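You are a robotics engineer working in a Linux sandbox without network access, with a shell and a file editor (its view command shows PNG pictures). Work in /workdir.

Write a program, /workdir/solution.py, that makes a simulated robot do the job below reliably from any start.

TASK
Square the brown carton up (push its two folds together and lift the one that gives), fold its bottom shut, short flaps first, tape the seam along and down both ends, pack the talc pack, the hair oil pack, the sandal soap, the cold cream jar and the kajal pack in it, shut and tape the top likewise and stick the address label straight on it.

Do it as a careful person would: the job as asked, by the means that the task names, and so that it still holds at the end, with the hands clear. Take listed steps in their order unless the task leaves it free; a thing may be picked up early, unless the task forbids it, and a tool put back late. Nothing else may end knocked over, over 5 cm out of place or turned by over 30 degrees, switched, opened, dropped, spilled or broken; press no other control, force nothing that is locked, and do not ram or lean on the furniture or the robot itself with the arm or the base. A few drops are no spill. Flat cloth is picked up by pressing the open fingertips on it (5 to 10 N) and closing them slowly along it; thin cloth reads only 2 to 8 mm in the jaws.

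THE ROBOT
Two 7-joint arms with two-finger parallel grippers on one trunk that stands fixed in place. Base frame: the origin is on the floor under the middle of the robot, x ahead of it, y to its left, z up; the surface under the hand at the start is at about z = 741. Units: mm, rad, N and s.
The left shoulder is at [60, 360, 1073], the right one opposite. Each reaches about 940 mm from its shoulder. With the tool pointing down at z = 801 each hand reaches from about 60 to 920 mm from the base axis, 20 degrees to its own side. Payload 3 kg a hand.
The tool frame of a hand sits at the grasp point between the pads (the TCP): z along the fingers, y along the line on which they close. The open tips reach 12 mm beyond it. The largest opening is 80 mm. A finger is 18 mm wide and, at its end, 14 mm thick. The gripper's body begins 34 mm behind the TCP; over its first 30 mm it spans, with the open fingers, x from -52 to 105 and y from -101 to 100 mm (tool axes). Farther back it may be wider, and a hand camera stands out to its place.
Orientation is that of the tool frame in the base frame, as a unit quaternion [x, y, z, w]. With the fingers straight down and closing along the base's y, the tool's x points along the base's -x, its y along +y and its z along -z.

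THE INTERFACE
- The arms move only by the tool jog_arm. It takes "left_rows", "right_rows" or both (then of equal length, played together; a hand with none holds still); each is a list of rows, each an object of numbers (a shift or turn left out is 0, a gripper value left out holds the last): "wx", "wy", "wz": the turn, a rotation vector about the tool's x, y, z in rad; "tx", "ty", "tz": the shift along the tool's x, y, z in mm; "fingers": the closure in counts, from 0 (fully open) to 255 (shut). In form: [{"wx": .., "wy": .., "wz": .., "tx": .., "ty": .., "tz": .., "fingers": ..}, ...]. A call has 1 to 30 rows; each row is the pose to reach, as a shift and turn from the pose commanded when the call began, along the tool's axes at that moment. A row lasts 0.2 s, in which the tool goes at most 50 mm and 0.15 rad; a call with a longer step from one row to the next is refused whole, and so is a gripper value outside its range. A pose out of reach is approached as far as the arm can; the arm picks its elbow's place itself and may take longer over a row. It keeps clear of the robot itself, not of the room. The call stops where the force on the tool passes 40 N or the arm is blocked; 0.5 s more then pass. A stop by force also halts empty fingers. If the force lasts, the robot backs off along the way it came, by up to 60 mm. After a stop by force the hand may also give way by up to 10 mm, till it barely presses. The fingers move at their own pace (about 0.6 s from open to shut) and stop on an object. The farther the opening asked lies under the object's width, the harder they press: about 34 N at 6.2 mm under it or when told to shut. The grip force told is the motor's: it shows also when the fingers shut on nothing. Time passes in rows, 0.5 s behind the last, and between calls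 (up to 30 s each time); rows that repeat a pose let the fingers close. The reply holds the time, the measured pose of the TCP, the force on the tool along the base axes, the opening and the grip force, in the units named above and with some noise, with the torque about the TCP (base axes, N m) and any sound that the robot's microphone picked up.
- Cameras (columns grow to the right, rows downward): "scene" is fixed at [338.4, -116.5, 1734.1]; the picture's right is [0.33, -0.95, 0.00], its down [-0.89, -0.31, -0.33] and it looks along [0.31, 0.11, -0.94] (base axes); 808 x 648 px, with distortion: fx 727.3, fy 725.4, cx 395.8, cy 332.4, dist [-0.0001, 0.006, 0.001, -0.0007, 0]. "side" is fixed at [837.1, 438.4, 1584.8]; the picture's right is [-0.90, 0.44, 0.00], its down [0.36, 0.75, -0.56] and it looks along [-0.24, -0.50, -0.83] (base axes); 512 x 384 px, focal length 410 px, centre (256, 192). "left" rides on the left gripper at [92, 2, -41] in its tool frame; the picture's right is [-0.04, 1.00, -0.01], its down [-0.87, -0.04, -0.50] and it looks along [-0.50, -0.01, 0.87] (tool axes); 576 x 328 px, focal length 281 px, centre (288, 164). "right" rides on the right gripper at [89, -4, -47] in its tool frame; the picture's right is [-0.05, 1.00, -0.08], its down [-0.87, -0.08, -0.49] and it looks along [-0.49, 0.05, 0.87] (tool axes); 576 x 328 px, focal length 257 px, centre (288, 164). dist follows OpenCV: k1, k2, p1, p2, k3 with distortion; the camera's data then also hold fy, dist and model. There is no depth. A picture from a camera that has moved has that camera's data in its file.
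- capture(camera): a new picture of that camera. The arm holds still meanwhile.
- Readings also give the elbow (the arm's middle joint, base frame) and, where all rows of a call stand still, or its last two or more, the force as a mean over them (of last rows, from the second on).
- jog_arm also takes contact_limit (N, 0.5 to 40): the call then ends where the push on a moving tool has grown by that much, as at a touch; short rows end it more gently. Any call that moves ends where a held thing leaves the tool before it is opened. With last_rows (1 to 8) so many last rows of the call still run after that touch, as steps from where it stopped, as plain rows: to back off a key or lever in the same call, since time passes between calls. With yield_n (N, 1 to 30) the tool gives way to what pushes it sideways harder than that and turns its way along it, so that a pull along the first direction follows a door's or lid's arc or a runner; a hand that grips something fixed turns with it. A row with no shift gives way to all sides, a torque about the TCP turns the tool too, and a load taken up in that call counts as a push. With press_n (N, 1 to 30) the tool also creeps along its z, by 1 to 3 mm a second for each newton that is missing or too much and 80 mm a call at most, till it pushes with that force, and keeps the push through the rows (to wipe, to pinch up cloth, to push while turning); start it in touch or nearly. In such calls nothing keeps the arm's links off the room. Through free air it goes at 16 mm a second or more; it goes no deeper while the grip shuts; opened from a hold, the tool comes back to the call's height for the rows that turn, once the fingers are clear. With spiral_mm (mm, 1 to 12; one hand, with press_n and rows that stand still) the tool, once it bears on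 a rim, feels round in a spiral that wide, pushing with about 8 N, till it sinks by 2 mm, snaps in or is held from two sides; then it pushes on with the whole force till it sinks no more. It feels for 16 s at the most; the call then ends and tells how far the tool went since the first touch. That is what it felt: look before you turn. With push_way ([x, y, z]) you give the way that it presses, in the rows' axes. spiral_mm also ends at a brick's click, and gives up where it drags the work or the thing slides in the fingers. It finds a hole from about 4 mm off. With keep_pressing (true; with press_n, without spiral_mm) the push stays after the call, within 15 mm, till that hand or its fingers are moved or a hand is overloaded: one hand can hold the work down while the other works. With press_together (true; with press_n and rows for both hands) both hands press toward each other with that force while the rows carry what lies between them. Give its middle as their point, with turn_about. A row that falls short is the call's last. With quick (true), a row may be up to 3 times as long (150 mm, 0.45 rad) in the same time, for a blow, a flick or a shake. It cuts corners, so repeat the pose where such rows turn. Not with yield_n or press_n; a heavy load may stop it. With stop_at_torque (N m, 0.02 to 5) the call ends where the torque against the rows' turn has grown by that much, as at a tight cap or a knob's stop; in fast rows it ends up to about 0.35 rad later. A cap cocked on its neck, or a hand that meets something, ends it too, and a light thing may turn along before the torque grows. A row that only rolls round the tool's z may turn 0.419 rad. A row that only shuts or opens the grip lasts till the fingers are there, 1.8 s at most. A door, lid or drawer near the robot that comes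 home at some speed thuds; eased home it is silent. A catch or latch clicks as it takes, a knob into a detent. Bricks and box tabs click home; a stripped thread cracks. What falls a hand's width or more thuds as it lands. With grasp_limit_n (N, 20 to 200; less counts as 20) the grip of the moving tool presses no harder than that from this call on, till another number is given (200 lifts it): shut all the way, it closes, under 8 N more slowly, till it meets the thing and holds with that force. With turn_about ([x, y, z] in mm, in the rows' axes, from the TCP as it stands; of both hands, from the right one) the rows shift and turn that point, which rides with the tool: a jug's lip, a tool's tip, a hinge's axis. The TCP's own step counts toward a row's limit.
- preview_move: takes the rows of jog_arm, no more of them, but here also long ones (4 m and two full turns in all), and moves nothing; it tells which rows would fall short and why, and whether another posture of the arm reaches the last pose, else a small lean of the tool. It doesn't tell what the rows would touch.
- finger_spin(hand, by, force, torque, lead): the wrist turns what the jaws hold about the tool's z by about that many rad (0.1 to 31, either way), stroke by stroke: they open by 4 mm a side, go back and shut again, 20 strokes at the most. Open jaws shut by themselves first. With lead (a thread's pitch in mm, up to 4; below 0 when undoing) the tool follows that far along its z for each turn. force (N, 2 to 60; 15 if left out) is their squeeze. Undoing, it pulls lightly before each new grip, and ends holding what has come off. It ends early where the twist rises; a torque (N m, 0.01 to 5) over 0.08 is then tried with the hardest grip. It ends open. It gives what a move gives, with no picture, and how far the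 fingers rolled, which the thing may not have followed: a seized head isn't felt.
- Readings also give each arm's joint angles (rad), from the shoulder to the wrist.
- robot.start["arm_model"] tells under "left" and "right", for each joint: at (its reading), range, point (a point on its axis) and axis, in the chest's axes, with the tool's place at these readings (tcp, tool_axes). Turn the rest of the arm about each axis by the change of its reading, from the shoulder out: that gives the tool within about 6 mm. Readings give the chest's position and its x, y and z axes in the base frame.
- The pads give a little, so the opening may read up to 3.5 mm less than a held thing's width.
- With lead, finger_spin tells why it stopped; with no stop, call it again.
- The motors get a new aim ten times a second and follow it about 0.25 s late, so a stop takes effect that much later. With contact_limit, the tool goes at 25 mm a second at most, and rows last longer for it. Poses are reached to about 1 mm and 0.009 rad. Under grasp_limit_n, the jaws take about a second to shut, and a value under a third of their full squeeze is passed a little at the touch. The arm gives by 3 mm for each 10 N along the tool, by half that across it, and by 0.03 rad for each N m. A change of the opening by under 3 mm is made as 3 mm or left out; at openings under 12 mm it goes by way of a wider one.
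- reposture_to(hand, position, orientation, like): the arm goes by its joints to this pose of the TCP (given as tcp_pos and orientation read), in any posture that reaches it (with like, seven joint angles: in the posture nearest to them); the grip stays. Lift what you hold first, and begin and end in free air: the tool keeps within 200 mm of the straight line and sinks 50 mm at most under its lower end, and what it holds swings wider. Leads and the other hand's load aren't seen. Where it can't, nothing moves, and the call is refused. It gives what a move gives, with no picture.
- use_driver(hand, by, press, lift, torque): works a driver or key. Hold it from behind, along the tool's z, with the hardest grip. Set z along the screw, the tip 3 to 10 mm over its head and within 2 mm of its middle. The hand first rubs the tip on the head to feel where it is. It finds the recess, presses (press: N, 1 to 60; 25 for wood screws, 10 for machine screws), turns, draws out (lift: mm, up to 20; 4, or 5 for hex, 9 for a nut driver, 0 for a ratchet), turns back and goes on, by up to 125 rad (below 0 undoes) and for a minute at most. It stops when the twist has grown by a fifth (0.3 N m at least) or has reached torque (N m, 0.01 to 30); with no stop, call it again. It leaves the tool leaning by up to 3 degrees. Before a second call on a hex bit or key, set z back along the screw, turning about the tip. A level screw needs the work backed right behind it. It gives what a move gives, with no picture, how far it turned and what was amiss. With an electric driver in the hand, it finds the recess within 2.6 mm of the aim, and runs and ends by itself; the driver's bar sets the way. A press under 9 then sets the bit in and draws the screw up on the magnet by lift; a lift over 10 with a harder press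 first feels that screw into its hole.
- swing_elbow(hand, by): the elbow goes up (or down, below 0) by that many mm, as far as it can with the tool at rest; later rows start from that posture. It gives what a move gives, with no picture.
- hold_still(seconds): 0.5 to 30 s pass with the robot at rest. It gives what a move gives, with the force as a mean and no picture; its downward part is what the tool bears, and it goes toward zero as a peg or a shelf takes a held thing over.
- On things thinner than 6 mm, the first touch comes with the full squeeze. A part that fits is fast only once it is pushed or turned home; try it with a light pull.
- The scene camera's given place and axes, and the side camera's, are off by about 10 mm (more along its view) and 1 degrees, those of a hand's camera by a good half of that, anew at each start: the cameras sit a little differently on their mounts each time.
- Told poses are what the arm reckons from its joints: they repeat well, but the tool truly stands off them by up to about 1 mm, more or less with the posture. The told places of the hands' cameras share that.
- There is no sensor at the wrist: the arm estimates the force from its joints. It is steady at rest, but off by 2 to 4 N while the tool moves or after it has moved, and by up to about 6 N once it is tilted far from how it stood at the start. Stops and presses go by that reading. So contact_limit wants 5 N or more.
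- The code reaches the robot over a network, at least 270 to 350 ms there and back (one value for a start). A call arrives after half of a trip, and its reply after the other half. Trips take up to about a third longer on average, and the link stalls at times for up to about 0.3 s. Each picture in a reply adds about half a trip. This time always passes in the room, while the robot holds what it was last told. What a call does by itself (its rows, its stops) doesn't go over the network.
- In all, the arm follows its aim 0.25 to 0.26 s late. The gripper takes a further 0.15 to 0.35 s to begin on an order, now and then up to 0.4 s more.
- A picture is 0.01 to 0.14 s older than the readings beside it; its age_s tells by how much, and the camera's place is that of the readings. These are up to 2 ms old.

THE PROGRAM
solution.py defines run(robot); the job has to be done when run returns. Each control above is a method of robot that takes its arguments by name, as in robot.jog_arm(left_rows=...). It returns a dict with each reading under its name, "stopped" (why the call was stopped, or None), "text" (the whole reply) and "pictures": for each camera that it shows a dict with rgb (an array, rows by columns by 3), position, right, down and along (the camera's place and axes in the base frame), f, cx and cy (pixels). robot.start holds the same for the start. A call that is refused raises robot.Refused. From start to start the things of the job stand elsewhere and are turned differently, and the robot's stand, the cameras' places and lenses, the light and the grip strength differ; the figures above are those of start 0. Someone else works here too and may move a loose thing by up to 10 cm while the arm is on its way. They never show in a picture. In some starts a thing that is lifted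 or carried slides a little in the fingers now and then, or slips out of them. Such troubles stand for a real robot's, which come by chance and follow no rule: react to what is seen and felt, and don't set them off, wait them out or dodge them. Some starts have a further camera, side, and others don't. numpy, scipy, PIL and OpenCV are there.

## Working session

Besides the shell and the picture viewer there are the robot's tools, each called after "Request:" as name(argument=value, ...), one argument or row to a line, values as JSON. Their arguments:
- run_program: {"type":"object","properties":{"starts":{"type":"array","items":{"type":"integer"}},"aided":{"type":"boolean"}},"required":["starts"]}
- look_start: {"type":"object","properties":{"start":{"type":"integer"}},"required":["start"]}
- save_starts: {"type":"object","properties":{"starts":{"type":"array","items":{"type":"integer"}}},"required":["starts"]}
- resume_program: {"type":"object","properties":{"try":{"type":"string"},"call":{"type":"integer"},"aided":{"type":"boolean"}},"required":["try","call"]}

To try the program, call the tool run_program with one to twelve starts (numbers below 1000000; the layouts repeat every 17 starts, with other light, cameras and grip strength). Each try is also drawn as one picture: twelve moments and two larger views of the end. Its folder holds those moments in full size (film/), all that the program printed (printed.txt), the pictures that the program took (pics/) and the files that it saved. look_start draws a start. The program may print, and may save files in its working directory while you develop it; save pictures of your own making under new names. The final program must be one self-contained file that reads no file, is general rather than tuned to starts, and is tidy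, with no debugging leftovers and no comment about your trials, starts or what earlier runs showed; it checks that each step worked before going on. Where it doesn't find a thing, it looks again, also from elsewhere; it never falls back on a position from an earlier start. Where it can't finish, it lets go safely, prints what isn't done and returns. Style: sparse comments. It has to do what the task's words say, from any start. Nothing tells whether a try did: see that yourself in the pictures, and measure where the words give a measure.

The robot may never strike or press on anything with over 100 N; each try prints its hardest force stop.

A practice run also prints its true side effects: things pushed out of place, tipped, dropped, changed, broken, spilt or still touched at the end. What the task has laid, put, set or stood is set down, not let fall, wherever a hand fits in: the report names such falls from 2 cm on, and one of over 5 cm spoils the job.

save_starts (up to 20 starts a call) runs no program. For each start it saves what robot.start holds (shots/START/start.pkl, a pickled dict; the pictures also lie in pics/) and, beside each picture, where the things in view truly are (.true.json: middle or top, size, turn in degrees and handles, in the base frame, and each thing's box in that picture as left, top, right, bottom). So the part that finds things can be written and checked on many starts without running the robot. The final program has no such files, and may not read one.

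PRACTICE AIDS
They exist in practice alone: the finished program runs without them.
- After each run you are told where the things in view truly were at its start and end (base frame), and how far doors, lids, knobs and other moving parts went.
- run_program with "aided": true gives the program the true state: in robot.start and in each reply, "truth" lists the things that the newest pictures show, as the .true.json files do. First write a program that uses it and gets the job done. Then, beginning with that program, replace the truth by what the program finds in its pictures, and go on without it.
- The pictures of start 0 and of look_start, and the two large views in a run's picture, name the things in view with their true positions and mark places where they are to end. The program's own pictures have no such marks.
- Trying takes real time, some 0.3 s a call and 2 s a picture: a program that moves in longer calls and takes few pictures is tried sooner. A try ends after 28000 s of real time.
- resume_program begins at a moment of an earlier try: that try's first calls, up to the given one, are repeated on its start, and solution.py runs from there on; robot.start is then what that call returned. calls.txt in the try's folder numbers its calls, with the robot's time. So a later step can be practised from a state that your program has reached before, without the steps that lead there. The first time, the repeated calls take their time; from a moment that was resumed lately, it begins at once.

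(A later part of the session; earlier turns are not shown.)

```bash
cd /workdir && cat src/c_cam.py; cat dev.py
```

```text
# ---------------------------------------------------------------- pictures
# A colour is log(red / green) + 1j * log(blue / green), counted from the table's.

TALC, OIL, SOAP, JAR, KAJAL = GOODS = ("talc pack", "hair oil pack", "sandal soap", "cold cream jar", "kajal pack")
COLOURS = {TALC: 0.35 + 0.26j, OIL: -0.36 - 0.26j, SOAP: 0.14 - 0.82j, JAR: -0.4 + 0.66j, "card": 0.17 - 0.21j, "red": 0.85 + 0.14j}


def colour_of(log):
    return log[..., 0] - log[..., 1] + 1j * (log[..., 2] - log[..., 1])


class View:
    def __init__(self, picture, hand):
        self.hand, self.rgb = hand, np.ascontiguousarray(picture["rgb"], np.uint8)
        axes = np.column_stack([picture["right"], picture["down"], picture["along"]])
        self.T = pose(picture["position"], Rotation.from_matrix(axes).as_matrix())
        self.f, self.c = picture["f"], np.array([picture["cx"], picture["cy"]]) - 0.5
        self.log = np.log(cv2.GaussianBlur(self.rgb.astype(np.float32), (0, 0), 0.9) + 3)
        self.clear, self.colours = np.ones(self.rgb.shape[:2], bool), COLOURS

    def project(self, points):
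        q = apply(inv(self.T), points)
        return np.clip(q[..., :2] / np.maximum(q[..., 2:], 1.0) * self.f + self.c, -2e4, 2e4)

    def rays(self, pixels):
        """In the camera's axes."""
        return np.column_stack([(pixels - self.c) / self.f, np.ones(len(pixels))])

    def cover(self, parts, grown=0):
        mask = np.zeros(self.clear.shape, np.uint8)
        for part in parts:
            cv2.fillConvexPoly(mask, cv2.convexHull(np.int32(16 * self.project(part))), 1, shift=4)
        return cv2.dilate(mask, np.ones((2 * grown + 1,) * 2)) if grown else mask

    def likeness(self, kind, ignored=()):
        """For each pixel, from 0 to 1, how much it looks like that; nan where it can't tell."""
        colour, light = colour_of(self.log), self.log.max(-1)
        if kind in COLOURS:
            q = colour / self.colours[kind]
            like = np.minimum(1.2 * q.real - 1.3 * np.maximum(abs(q.imag) - 0.15, 0), 3 * (light + 2))
            if kind == TALC:
                like = np.minimum(like, 4.3 - 2 * q.real)
        elif kind == "table":
            like = np.minimum((0.17 - abs(colour)) / 0.12, (light + 0.9) / 0.4)
        elif kind == "label":
            like = np.exp(self.log.min(-1)) / 1.7
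        else:
            around = np.minimum(cv2.morphologyEx(light, cv2.MORPH_CLOSE, np.ones((81, 81))), 0.15)
            like = np.minimum((around - self.log[..., 0] - 0.1) / 0.7, (0.7 - abs(colour)) / 0.15)
            like = cv2.morphologyEx(like, cv2.MORPH_CLOSE, np.ones((5, 5)))
        like = np.clip(like, 0, 1 + (kind == KAJAL)).astype(np.float32)
        like[~self.clear | (self.cover(ignored, 2) > 0)] = np.nan
        return like


def sample(image, pixels):
    return cv2.remap(image, pixels.astype(np.float32), None, cv2.INTER_LINEAR, borderValue=(np.nan,) * 4)


def meet(A, d, B, e):
    """For rays of two cameras: where they pass each other, by what angle they miss, and the sine between them."""
    d, e = (np.einsum("...ij,...j->...i", T[..., :3, :3], v) for T, v in ((A, d), (B, e)))
    base, across = B[..., :3, 3] - A[..., :3, 3], np.cross(d, e)
    sine = np.linalg.norm(across, axis=-1) + 1e-9
    a, b, miss = (np.sum(v * across, -1) / sine ** 2 for v in (np.cross(base, e), np.cross(base, d), base * sine[:, None]))
    return A[..., :3, 3] + a[:, None] * d, miss / (np.hypot(a, b) + 1e-9), sine


def calibrate(views):
    """How each hand's camera sits off its told place, from marks that two pictures share."""
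    marks, pairs, rays = [], [], []
    for view in views:
        grey = cv2.cvtColor(view.rgb, cv2.COLOR_RGB2GRAY)
        points, looks = cv2.SIFT_create(contrastThreshold=0.02, enable_precise_upscale=True).detectAndCompute(
            cv2.convertScaleAbs(grey, alpha=150 / np.percentile(grey, 75)), view.clear.astype(np.uint8))
        marks.append((view.rays(np.array([p.pt for p in points])), np.sqrt(looks / looks.sum(1, keepdims=True))))
    for i, j in combinations(range(len(views)), 2):
        alike = [m for m, second in cv2.BFMatcher().knnMatch(marks[i][1], marks[j][1], 2) if m.distance < 0.8 * second.distance]
        d, e = marks[i][0][[m.queryIdx for m in alike]], marks[j][0][[m.trainIdx for m in alike]]
        point, miss, sine = meet(views[i].T, d, views[j].T, e)
        good = (abs(miss) < 0.06) & (abs(point[:, 2] - TABLE - 100) < 150) & (abs(point[:, 0] - 875) < 425) & (sine > 0.1)
        if good.sum() >= 5:
            pairs += [(i, j)] * good.sum()
            rays += list(np.stack([d[good], e[good]], 1))
    if len(pairs) < 60:
        raise Failed("the hands' cameras show too little to be calibrated")
    pairs, rays = np.array(pairs), np.array(rays)

    def offsets(x):
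        return {hand: pose(5 * p[:3], Rotation.from_rotvec(0.01 * p[3:]).as_matrix()) for hand, p in zip(HANDS, x.reshape(2, 6))}

    def misses(x, kept):
        off = offsets(x)
        T = np.array([view.T @ off[view.hand] for view in views])[pairs[kept]]
        return np.r_[270 * meet(T[:, 0], rays[kept, 0], T[:, 1], rays[kept, 1])[1], 0.3 * x]

    x, kept = np.zeros(12), slice(None)
    for scale in (4, 1, 0.5):
        x = least_squares(misses, x, args=(kept,), loss="cauchy", f_scale=scale).x
        kept = abs(misses(x, slice(None))[:-12]) < 4 * scale
    return offsets(x)


class Fit:
    """Fits a shape's outline to pictures. Its numbers are x, y, z, yaw and what the shape takes to give its convex parts."""

    def __init__(self, views, kind, shape, ignored=()):
        self.shape, self.choosy = shape, 0.7 * (kind == KAJAL)
        self.seen = [(view, view.likeness(kind, ignored)) for view in views]
        self.gains = [np.nan_to_num(np.minimum(like, 1) - (0.4 if kind in GOODS else 0.5)) for _, like in self.seen]

    def parts(self, numbers):
        T = flat_pose(*numbers[:4])
        return [apply(T, part) for part in self.shape(*numbers[4:])]

    def plan(self, points, unseen=0.0):
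        likes = np.array([sample(like, view.project(points)) for view, like in self.seen]) - unseen
        return np.nansum(likes, 0) / (np.isfinite(likes).sum(0) + 0.5) + unseen

    def matches(self, numbers):
        parts = self.parts(numbers)
        return np.array([gain[view.cover(parts).view(bool)].sum() for (view, _), gain in zip(self.seen, self.gains)])

    def covered(self, numbers):
        """Glare hides a thing's colour from some pictures, so those that speak against it count less."""
        matches = self.matches(numbers)
        return np.maximum(matches, 0.2 * matches).sum()

    def telling(self, numbers):
        """The pictures with the least glare on the thing, unless most speak against it."""
        matches, parts = self.matches(numbers), self.parts(numbers)
        shares = matches / [np.isfinite(like[view.cover(parts) > 0]).sum() + 200 for view, like in self.seen]
        doubted = 2 * np.sum(matches > 0) < np.sum(matches != 0)
        return [pair for pair, share in zip(self.seen, shares) if doubted or share > self.choosy * shares.max()] or self.seen

    def climb(self, guess, spread, scales=(0.6, 0.3, 0.12)):
        def score(x):
            return self.covered(guess + x * spread) - 5 * len(self.seen) * (x[2] ** 2 + np.sum(x[4:] ** 2))

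        x = np.zeros(len(guess))
        best = score(x)
        for scale in scales:
            for _ in range(4):
                before = best
                for k, sign in product(np.flatnonzero(spread), (1, -1)):
                    step = sign * scale * np.eye(len(x))[k]
                    while (trial := score(x + step)) > best + 0.5:
                        x, best = x + step, trial
                if best == before:
                    break
        return guess + x * spread

    def rim(self, view, parts):
        """Points on the outline, as weights of the parts' corners, and the way out at each."""
        corners = np.eye(sum(map(len, parts)))
        weights, normals, first = [], [], 0
        for part in parts:
            pixels = view.project(part)
            hull = cv2.convexHull(pixels.astype(np.float32), returnPoints=False)[:, 0]
            for a, b in zip(hull, np.roll(hull, -1)):
                dx, dy = pixels[b] - pixels[a] + 1e-9
                n = int(np.clip(np.hypot(dx, dy) / 3, 1, 40))
                t = (np.arange(n)[:, None] + 0.5) / n
                weights.append((1 - t) * corners[first + a] + t * corners[first + b])
                normals += [unit((dy, -dx))] * n
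            first += len(part)
        weights, normals = np.vstack(weights), np.array(normals)
        beyond = view.project(weights @ np.vstack(parts))[:, None] + normals[:, None] * np.array([[2.5], [5]])
        free = sample(view.cover(parts).astype(np.float32), beyond).max(1) < 0.3
        return weights[free], normals[free]

    def edges(self, view, like, parts, reach):
        weights, normals = self.rim(view, parts)
        if not len(weights):
            return view, weights, normals, np.zeros(0), np.zeros(0)
        pixels, steps = view.project(weights @ np.vstack(parts)), np.arange(-reach - 1.5, reach + 1.6, 0.5)
        profile = sample(like, pixels[:, None] + normals[:, None] * steps[:, None])
        shown = np.isfinite(profile).all(1)
        fall, steps = profile[shown, :-6] - profile[shown, 6:], steps[3:-3]
        peak = steps[(fall * (1 - 0.3 * (steps / reach) ** 2)).argmax(1)]
        crest = np.maximum(fall, 1e-6) ** 4 * (abs(steps - peak[:, None]) < 2.1)
        at = np.sum(pixels * normals, 1)[shown] + crest @ steps / crest.sum(1)
        return view, weights[shown], normals[shown], at, np.clip(fall.max(1) / 0.25 - 0.4, 0, 1)

    def refine(self, numbers, guess, spread):
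        """The numbers that put the outline on the pictures' edges, and the share of it that lies on one."""
        free = np.flatnonzero(spread)
        numbers, seen = numbers.copy(), self.telling(numbers)

        def misses(numbers):
            corners = np.vstack(self.parts(numbers))
            return np.concatenate([np.sum(view.project(w @ corners) * n, 1) - at for view, w, n, at, _ in found])

        for reach in (7, 5, 3, 3):
            found = [self.edges(view, like, self.parts(numbers), reach) for view, like in seen]
            strength = np.concatenate([f[-1] for f in found])
            for _ in range(4):
                miss = misses(numbers)
                J = np.column_stack([misses(numbers + 0.1 * np.eye(len(numbers))[k]) - miss for k in free]) * spread[free] / 0.1
                weight = strength / (3 + len(miss) / 50) / (1 + (3 * miss / reach) ** 2)
                pull = J.T @ (weight * miss) + (numbers - guess)[free] / spread[free]
                numbers[free] -= spread[free] * np.linalg.solve(J.T * weight @ J + np.eye(len(free)), pull)
        return numbers, strength @ (abs(misses(numbers)) < 1.7) / max(len(strength), 25)

    def best(self, guesses, spread, tried=1):
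        spread, fits = np.array(spread, float), []
        for guess in sorted(np.array(guesses, float), key=self.covered)[-tried:]:
            rough = self.climb(guess, spread)
            guess[[0, 1, 3]] = rough[[0, 1, 3]]
            fits.append(self.refine(rough, guess, spread))
        return max(fits, key=lambda fit: fit[1])
import glob, time, pickle, os, json
for _f in sorted(glob.glob('/workdir/src/*.py')):
    exec(compile(open(_f).read(), _f, 'exec'))
np.set_printoptions(precision=1, suppress=True, linewidth=200)
STD = ('stops so far','taken','time_s','left_','right_','chest','left joints','right joints')
def extra(r):
    return ' | '.join(l for l in r['text'].split('\n') if not l.startswith(STD)).replace('the force on the tool changed by as much as was asked; the commanded pose now lies on the row\'s line, as far along as the tool got','touch')
class Log:
    """Prints a line for each call."""
    def __init__(s, robot, quiet=False):
        s.r = robot; s.start = robot.start;
        if 'arm_model' not in s.start: s.start = {**s.start, 'arm_model': pickle.load(open('/workdir/shots/0/start.pkl','rb'))['arm_model']}
        if 'left_tcp_pos' not in s.start: s.start = {**s.start, **robot.hold_still(seconds=0.5)}
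        s.Refused = robot.Refused; s.n = 0; s.T = {}; s.quiet = quiet; s.trace=None; s.frame=np.eye(4)
        s.note(robot.start)
    def note(s, r):
        s.seen = [t['name'] for t in r.get('truth') or []]
        for t in r.get('truth') or []: s.T[t['name']] = t
    def __getattr__(s, name):
        f = getattr(s.r, name)
        def g(**k):
            r = f(**k); s.n += 1; s.note(r); s.held(r); s.wallgap(name,k,r)
            hs = [h for h in HANDS if h+'_rows' in k or k.get('hand') == h] or ([] if name == 'capture' else HANDS)
            if s.trace and name!='capture' and s.trace[0]<=s.n<=s.trace[1]: s.line(r)
            if s.quiet==2 or s.quiet and extra(r) in ('','heard: rip'): return r
            if name == 'preview_move': print(f'  [{s.n}] preview', r['text']); return r
            print(f"  [{s.n}] {r.get('time_s')} {name} {k.get('camera','')}", *[f"{h[0].upper()} {np.array(r[h+'_tcp_pos'])} F{np.array(r[h+'_force'])} w{r[h+'_grip_width']}" for h in hs], 'STOP' if r['stopped'] else '', extra(r), flush=True)
            return r
        return g
    def held(s, r):
        A=s.__dict__.get('A'); H=s.__dict__.setdefault('H',{})
        for h in HANDS:
            if A is None or h+'_tcp_pos' not in r: continue
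            T=inv(pose(r[h+'_tcp_pos'],Rotation.from_quat(r[h+'_orientation']).as_matrix()))
            c={n:apply(T,[s.T[n]['centre']]+list(s.T[n].get('handles') or [])).ravel() for n in s.seen if n in GOODS or 'gun' in n}
            if h not in A.taken or not c: H[h]=c; continue
            n=min(c,key=lambda n:np.linalg.norm(c[n][-3:]))
            if n in H[h] and 2.2<np.abs(c[n]-H[h][n]).max() and not ("gun" in n and c[n][3:]@c[n][3:]<50**2): print(f'   [{s.n}] slid {n}',c[n]-H[h][n],r[h+'_grip_force']); H[h]=c
    def wallgap(s, name, k, r):
        A=s.__dict__.get('A'); E=s.__dict__.get('E')
        if A is None or E.rim is None or not ('right_rows' in k or k.get('hand')=='right'): return
        q0,q1=A.joints('right'),np.array(r['right_joint angles']); y=0
        for u in np.linspace(0,1,9) if name=='reposture_to' else [1]:
            T,P,_=A.chain['right'].forward(q0+u*(q1-q0)); y=min(y,apply(T,HAND)[:,1].min(),P[:,1].min()-70)
        if y<E.rim[:,0,1].min()-55: print(f'   [{s.n}] near wall {name} {y-E.rim[:,0,1].min():.0f}')
    def line(s, r):
        B,a,fl=true_box(s); Fi=inv(s.frame); f=lambda v:' '.join(f'{x:.1f}' for x in v)
        o=[f'[{s.n}]']+[f"{h[0].upper()} {f(apply(Fi,r[h+'_tcp_pos']))} F {f(Fi[:3,:3]@r[h+'_force'])} |" for h in HANDS]+[f'a={a:.0f}']
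        if B is not None: B=Fi@B; o+=[f(B[:3,3]),f'yaw{heading(B[:3,0]):.0f} xz{deg(np.arcsin(B[2,0])):.0f} zz{deg(np.arcsin(np.clip(B[2,2],-1,1))):.0f}']
        if s.__dict__.get('q'): o+=[' '.join(f'{x:.1f}' for x in r[s.q+'_joint angles'])]
        print(*o,' '.join(f'{k}{v}' for k,v in sorted(fl.items()) if abs(v)>1 and not (k[1]=='b' and v>87)),'STOP' if r['stopped'] else '',*re.findall(r"heard: (.*)", r["text"]),flush=True)
    def wall(s):
        for n in s.seen:
            if n.endswith('wall'): return 180-s.T[n]['now'] if 'back' in n else s.T[n]['now']
    def carton(s, *more):
        o = []
        for n in s.seen:
            t = s.T[n]
            if 'now' in t: o.append(f"{''.join(w[0] for w in n.split()[2:])}={t['now']:.0f}")
            elif n in ('brown carton',) or 'tape' in n or n in more: o.append(f"[{n} {t.get('centre', t.get('top'))} yaw {t.get('yaw')} tilt {t.get('tilt')} {t.get('handles','')}]")
        print('   truth:', *o)
def load(png):
    d = json.load(open(png[:-4]+'.json')); d['rgb'] = cv2.imread(png)[..., ::-1]
    return View(d, png[:-4].split('_')[-1])
def save(name, rgb): cv2.imwrite(name, np.ascontiguousarray(rgb[..., ::-1]))
def planimg(v, F, x0, x1, y0, y1, s=3, g=20):
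    """x to the right, y up"""
    im = cv2.remap(v.rgb, v.project(apply(F,np.stack(np.meshgrid(np.arange(x0, x1, 1/s), np.arange(y1, y0, -1/s),0),-1)[:,:,0])).astype(np.float32),None,cv2.INTER_CUBIC)
    for x in range(int(np.ceil(x0/g))*g, int(x1), g):
        cv2.putText(im, str(x), (int((x-x0)*s)-8, 10), 0, 0.33, (255,255,0), 1)
        for y in range(int(np.ceil(y0/g))*g, int(y1), g):
            cv2.circle(im, (int((x-x0)*s), int((y1-y)*s)), 1, (0,255,255), -1)
    for y in range(int(np.ceil(y0/g))*g, int(y1), g): cv2.putText(im, str(y), (0, int((y1-y)*s)+4), 0, 0.33, (255,255,0), 1)
    return im
def mount(robot, A, h):
    return inv(pose(robot.start[h+'_tcp_pos'], Rotation.from_quat(robot.start[h+'_orientation']).as_matrix())) @ View(robot.start['pictures'][h]).T
def campose(Tc, at, d, up, dist):
    z = unit(d); dn = -unit(np.array(up)-z*(z@np.array(up)))
    return pose(np.array(at) - z*dist, np.column_stack([np.cross(dn,z),dn,z])) @ inv(Tc)

class Fake:
    Refused=ValueError
    def __init__(s,i): s.start=pickle.load(open(f'/workdir/shots/{i}/start.pkl','rb'))
def truth0(i):
    T={}
    for f in glob.glob(f'/workdir/shots/{(i+17)%34}/pics/*.true.json')+glob.glob(f'/workdir/shots/{i%34}/pics/*.true.json'):
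        for t in json.load(open(f))['things']: T[t['name']]=t
    if 'label feeder' not in T:
        l=T['address label']; T['label feeder']=dict(centre=list(apply(flat_pose(*l['centre'],l['yaw']+90),(26,0,-38))),yaw=l['yaw'],size=[120,118,75])
    return T
def postures(C, poses, n=60, seed=0):
    rng=np.random.default_rng(seed); out=[]
    for _ in range(n):
        q=rng.uniform(C.low*.7,C.high*.7); q[0]*=.6; q[2]*=.7
        q,m=C.solve(poses[0],q,60)
        if m>1: continue
        for k in range(8): q,m=C.solve(poses[0],q)
        qe,room=C.follow(q,poses)
        out.append((room,q,qe,C.forward(q)[1][3],C.forward(qe)[1][3]))
    return sorted(out,key=lambda o:-o[0])
def repo(A,h,poses):
    o=[o for o in postures(A.chain[h],poses,40) if min(o[3][2],o[4][2])>1090]
    q0=A.joints(h)
    o.sort(key=lambda o:-min(o[0],.4)+.03*np.abs(o[1]-q0).sum())
    T=poses[0]
    r=A.call('reposture_to',hand=h,position=T[:3,3].tolist(),orientation=Rotation.from_matrix(T[:3,:3]).as_quat().tolist(),like=o[0][1].tolist())
    A.cmd[h]=T
    print('   posture',round(o[0][0],2),o[0][1],'got',A.joints(h))
def repo(A,h,poses,zmin=1090,n=40):
    C=A.chain[h]
    o=[o for o in postures(C,poses,n) if min(o[3][2],o[4][2])>zmin]
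    q0=A.joints(h)
    o.sort(key=lambda o:-min(o[0],.4)+.03*np.abs(o[1]-q0).sum())
    goto_q(A,h,o[0][1],poses[0])
    print('   posture',round(o[0][0],2),o[0][1],'got',A.joints(h))
def goto_q(A,h,q1,T1,depth=0):
    C=A.chain[h]
    try:
        A.call('reposture_to',hand=h,position=T1[:3,3].tolist(),orientation=Rotation.from_matrix(T1[:3,:3]).as_quat().tolist(),like=q1.tolist())
        A.cmd[h]=T1
    except A.robot.Refused as e:
        print('   refused',depth,e)
        if depth>2: raise
        qm=(A.joints(h)+q1)/2
        Tm=C.forward(qm)[0]; print('   mid was at',Tm[:3,3])
        Tm[:3,3]=(A.cmd[h][:3,3]+T1[:3,3])/2+(0,0,40)
        qm,miss=C.solve(Tm,qm,40)
        goto_q(A,h,qm,C.forward(qm)[0],depth+1); goto_q(A,h,q1,T1,depth+1)
def true_box(robot):
    """Frame at the middle of the tube: x to the left wall, y front to back, z bottom to top; wall angle; flap angles."""
    T={n:robot.T[n] for n in robot.seen}; a=robot.wall()
    if a is None: a=getattr(robot,'_a',90) if '_a' in robot.__dict__ else 90
    robot.__dict__['_a']=a
    d=np.array([-np.cos(rad(a)),np.sin(rad(a)),0]); n=np.array([d[1],-d[0],0])
    C={'front':-75*d-2*EY,'back':75*d+2*EY,'left':110*EX+2*n,'right':-110*EX-2*n}
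    N={'front':-EY,'back':EY,'left':n,'right':-n}
    P,Q,fl=[],[],{}
    for w,c in C.items():
        t=T.get('brown carton' if w=='front' else f'brown carton {w} wall')
        if t: P.append(c);Q.append(t['centre'])
        for e,s in (('top',1),('bottom',-1)):
            t=T.get(f'brown carton {w} {e} flap')
            if t:
                p=c+s*EZ*(48 if w in('front','back') else 44); P+=[p,p+38*(s*EZ*np.cos(rad(t['now']))-N[w]*np.sin(rad(t['now'])))]; Q+=[t['pivot'],t['centre']]; fl[w[0]+e[0]]=round(t['now'])
    if len(P)<3: return None,a,fl
    P,Q=np.array(P),np.array(Q); R=Rotation.align_vectors(Q-Q.mean(0),P-P.mean(0))[0].as_matrix()
    return pose(Q.mean(0)-R@P.mean(0),R),a,fl
def say(robot,A,*w):
    B,a,fl=true_box(robot)
    print(*w,'L',A.force('left'),'R',A.force('right'),f'a={a:.0f}',*(() if B is None else (B[:3,3].round().astype(int),f'yaw{heading(B[:3,0]):.0f} xz{deg(np.arcsin(B[2,0])):.0f} zz{deg(np.arcsin(B[2,2])):.0f}')),' '.join(f'{k}{v}' for k,v in sorted(fl.items()) if v),flush=True)

class TrueEyes:
    """Stands in for the vision while the moves are worked out."""
    def __init__(s, arms): s.arms=arms; s.r=arms.robot; s.table=s.r.T['brown carton']['foot_top_z'][0] if 'brown carton' in s.r.T else None
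    def stock(s,i):
        T=truth0(i); s.goods={n:s.block(T[n]) for n in GOODS}
        s.fixed={'feeder':[s.block(T['label feeder']),Block(s.block(T['address label']).T,(80,118,77))]}
    def block(s,t): return Block(flat_pose(*t['centre'][:2],s.table,t['yaw']),t['size'])
    def on_table(s,P): return P[:,0].min()>570 and P[:,1].max()<300 and P[:,0].max()<900
    def good(s,name,hand):
        s.arms.call('capture',camera=hand); b=s.block(s.r.T[name]); was=s.goods[name]
        y=heading(was.T[:,0]); b.T=flat_pose(*b.T[:3,3],y if name==JAR else y+wrap(heading(b.T[:,0])-y,180))
        print('   good',name,hand,b.T[:2,3],round(heading(b.T[:,0])),s.r.n); s.goods[name]=b; return b
    def flat(s):
        A=s.arms
        if A.cmd['right'][2,3]<900: A.go({'right':shifted(A.cmd['right'],(0,0,230))})
        A.call('capture',camera='right')
        if 'brown carton' not in s.r.seen: A.call('capture',camera='side')
        t=s.r.T['brown carton']; F=flat_pose(*t['centre'][:2],s.table,t['yaw']+90)@pose((0,-75,0)); print('flat',F[:2,3],round(heading(F[:,0]))); return F
    def gun(s,near):
        A=s.arms
        A.bring('right',[pose((660,-600,s.table+320),DOWN)] if near is None else [pose((min(near[0,3]-70,700),near[1,3],s.table+320),DOWN)]); A.call('capture',camera='right')
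        if 'red tape gun' not in s.r.seen: print('gun not seen',s.r.seen); return near
        t=s.r.T['red tape gun']; print('gun',t['handles'][0],t['yaw']); return flat_pose(*t['handles'][0],t['yaw'])
    def box(s,near,*w):
        s.arms.call('capture',camera='scene'); B,a,fl=true_box(s.r)
        K=flat_pose(*B[:2,3],s.table,heading(near[:,0])+wrap(heading(B[:,0])-heading(near[:,1]),180)); o=inv(near)@K
        print(*w,f'[{s.r.n}] a={a:.0f} yaw {heading(K[:,0]):.0f} off',o[:2,3],round(heading(o[:,0]),1),*[f'{k}{v}' for k,v in sorted(fl.items()) if abs(v)>1 and not (k[1]=='b' and v>87)]); return K

def rooms(make, hands=HANDS, Ws=((635,-280,748),(680,-280,730)), w=8):
    A=Arms(Fake(0)); o=[]
    for h in hands:
        for W in Ws:
            way=make(flat_pose(*W,w)); way=[x[h] if isinstance(x,dict) else x for x in way]
            q,r=A.chain[h].posture([A.above(h,way[0])]+way,A.joints(h)); o.append(f'{h[0]}{r:.2f}(q7 {q[6]:.1f})')
    return ' '.join(o)

def hand_views(run): return [load(f) for f in sorted(glob.glob(run+'/pics/*.png')) if f[:-4].split('_')[-1] in HANDS]
def overlay(v, fit, numbers, z=3, like=None, half=None, base=None):
    parts=fit.parts(numbers); w,n=fit.rim(v,parts); px=v.project(w@np.vstack(parts))
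    im=v.rgb if like is None else np.dstack([np.nan_to_num(like*255,nan=c) for c in (0,0,120)]).astype(np.uint8)
    im=cv2.resize(im,None,fx=z,fy=z,interpolation=cv2.INTER_CUBIC) if base is None else base
    for p in px: cv2.circle(im,tuple(np.int32(((p+.5)*z-.5)*16)),12 if z>1 else 6,(0,255,255),-1,shift=4)
    if half:
        c=np.int32(np.clip(v.project(np.vstack(parts)).mean(0),half,np.array([576,328])-half)*z); im=im[c[1]-half*z:c[1]+half*z,c[0]-half*z:c[0]+half*z]
    return im
def offline_job(J,run):
    """Gives the job what the survey of an earlier (unaided) run saw."""
    f=run+'/survey.pkl'; E=J.eyes
    if not os.path.exists(f):
        E.look_round=lambda aside=0: unfinger(run,hand_views(run)[2:13]); J.survey(); del E.look_round
        pickle.dump(({a:getattr(E,a) for a in 'colours offset tone rim top table'.split()},{n:(b.T,b.size) for n,b in E.goods.items()},
                     {n:[(b.T,b.size) for b in l] for n,l in E.fixed.items()},J.label,J.bench,J.gun.home,J.gun.park,J.carton.K),open(f,'wb'))
    D,g,fx,J.label,J.bench,J.gun.home,J.gun.park,J.carton.K=pickle.load(open(f,'rb')); E.__dict__.update(D)
    E.goods.update({n:Block(*b) for n,b in g.items()}); E.fixed.update({n:[Block(*b) for b in l] for n,l in fx.items()})
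    J.gun.G=J.gun.park; E.fixed['gun']=gun_blocks(J.gun.G); J.arms.high=E.table+315
def unfinger(run,V,opening=80):
    for v in V:
        M=pose((90,0,-44),DOWN.T@load(f'{run}/pics/000_{v.hand}.png').T[:3,:3])
        v.clear=v.cover([apply(v.T@inv(M),finger(s,opening)) for s in (1,-1)],14)==0
    return V
def prepared(run):
    V=unfinger(run,hand_views(run)[2:13]); E=Eyes(None)
    E.adjust(V); return E,V
def sees(v,p): return np.isfinite(sample(v.log,v.project(np.array([[p]],float)))).all()

def debug_run(robot, state=None, first=None, last=99, prep=None, retry=True):
    """state: pickle saved after a step of an earlier try (resume at that call)."""
    robot=Log(robot,1); J=Job(robot); robot.E=E=J.eyes; robot.A=A=J.arms; acc=E.accept
    def err(a,b,p=360): o=inv(b)@a; return f'e({o[0,3]:.1f} {o[1,3]:.1f} {wrap(heading(o[:,0]),p):.1f})'
    def accept(w,fits,least):
        n,q=max(fits,key=lambda f:f[1]); T=flat_pose(*n[:4]); o=''; S={k:robot.T[k] for k in robot.seen}
        try:
            if w=='carton':
                B,a,fl=true_box(robot); o=err(T,flat_pose(*B[:3,3],heading(B[:,0])-90),180)+f' a{a:.0f} '+' '.join(f'{k}{v}' for k,v in sorted(fl.items()) if abs(v)>1 and not (k[1]=='b' and v>87))
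            elif w=='flat carton': t=S['brown carton']; o=err(T,flat_pose(*t['centre'],t['yaw']+90)@pose((0,-75,0)))+f" dz{n[2]-t['foot_top_z'][0]:.1f}"
            elif w=='tape gun': t=S['red tape gun']; o=err(T,flat_pose(*t['handles'][0],t['yaw']))
            elif 'label' in w: t=robot.T['address label']; o=err(T,flat_pose(*t['centre'],t['yaw']+90))
            else: t=robot.T[w]; o=err(T,flat_pose(*t['centre'],t['yaw']),180 if w!=JAR else .01)
        except Exception: pass
        print(f'   [{robot.n}] see {w}',*[f'{v:.0f}' for v in n[[0,1,3]]],n[4:].round().astype(int),f'q{100*q:.0f}',o,flush=True)
        return acc(w,fits,least)
    E.accept=accept
    keys=dict(eyes='colours offset tone rim top goods fixed table',carton='K top flaps',gun='G home park',arms='high',self='label bench')
    part=lambda p:J if p=='self' else getattr(J,p); k0=0
    if state:
        k0,robot.n,D=pickle.load(open(state,'rb'))
        for (p,a),v in D.items():
            if a=='goods': E.goods.update({n:Block(*b) for n,b in v.items()})
            elif a=='fixed': E.fixed.update({n:[Block(*b) for b in l] for n,l in v.items()})
            else: setattr(part(p),a,v)
    if prep: prep(J,robot)
    t0=time.time()
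    def saved(k,step,what):
        def go():
            print(f'== {k} {what} [{robot.n}] {A.last["time_s"]:.0f}s real {time.time()-t0:.0f}',flush=True)
            try: step()
            except Exception as e:
                import traceback
                print('   !!',*[f'{os.path.basename(f.filename)[2:-3]}:{f.lineno}' for f in traceback.extract_tb(e.__traceback__)[1:]]); raise
            D={(p,a):getattr(part(p),a) for p,l in keys.items() for a in l.split()}
            D['eyes','goods']={n:(b.T,b.size) for n,b in E.goods.items()}; D['eyes','fixed']={n:[(b.T,b.size) for b in l] for n,l in E.fixed.items()}
            pickle.dump((k+1,robot.n,D),open(f'state{k+1:02}.pkl','wb'))
        return go
    steps=[(w,saved(k,s,w)) for k,(w,s) in enumerate(J.steps())][k0 if first is None else first:last+1]
    if retry: J.steps=lambda:steps; J.run()
    else:
        for w,s in steps: s()
    print('END',A.last['time_s'],round(time.time()-t0))
class Tee:
    def __init__(s): s.f=open('log.txt','w'); s.L=''
    def write(s,t): s.f.write(t); s.L+=t
    def flush(s): s.f.flush()
def quiet_run(robot,tail=4,**k):
    import sys,traceback
    out=sys.stdout; sys.stdout=T=Tee()
    try: debug_run(robot,**k)
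    except Exception as e: traceback.print_exc(file=T,limit=-3); print('ERR',repr(e))
    finally: T.flush(); sys.stdout=out
    L=T.L.splitlines(); print(*[l[:110] for l in L[:-tail] if l.startswith(('Trying','Letting','Not done'))][:6],*[l[:200] for l in L[-tail:]],sep='\n')
def restored(run,k):
    _,n,D=pickle.load(open(f'{run}/state{k:02}.pkl','rb')); E=Eyes(None)
    for a in 'colours offset tone rim top table'.split(): setattr(E,a,D.get(('eyes',a),E.colours))
    E.goods={n:Block(*b) for n,b in D['eyes','goods'].items()}; E.fixed={n:[Block(*b) for b in l] for n,l in D['eyes','fixed'].items()}
    return E,D,n
def pics_before(run,E,n,count=2):
    calls=[int(l.split()[0]) for l in open(run+'/calls.txt') if 'capture' in l]; fs=sorted([f for f in glob.glob(run+'/pics/*.png') if '/000_' not in f],key=lambda f:int(f.split('/')[-1].split('_')[0]))
    fs=[f for f,c in zip(fs,calls[-len(fs):]) if c<=n][-count:]; V=[load(f) for f in fs]
    for v in V: v.T=v.T@E.offset[v.hand]; v.log=v.log-E.tone[v.hand]; v.colours=E.colours[v.hand]
    return V
```

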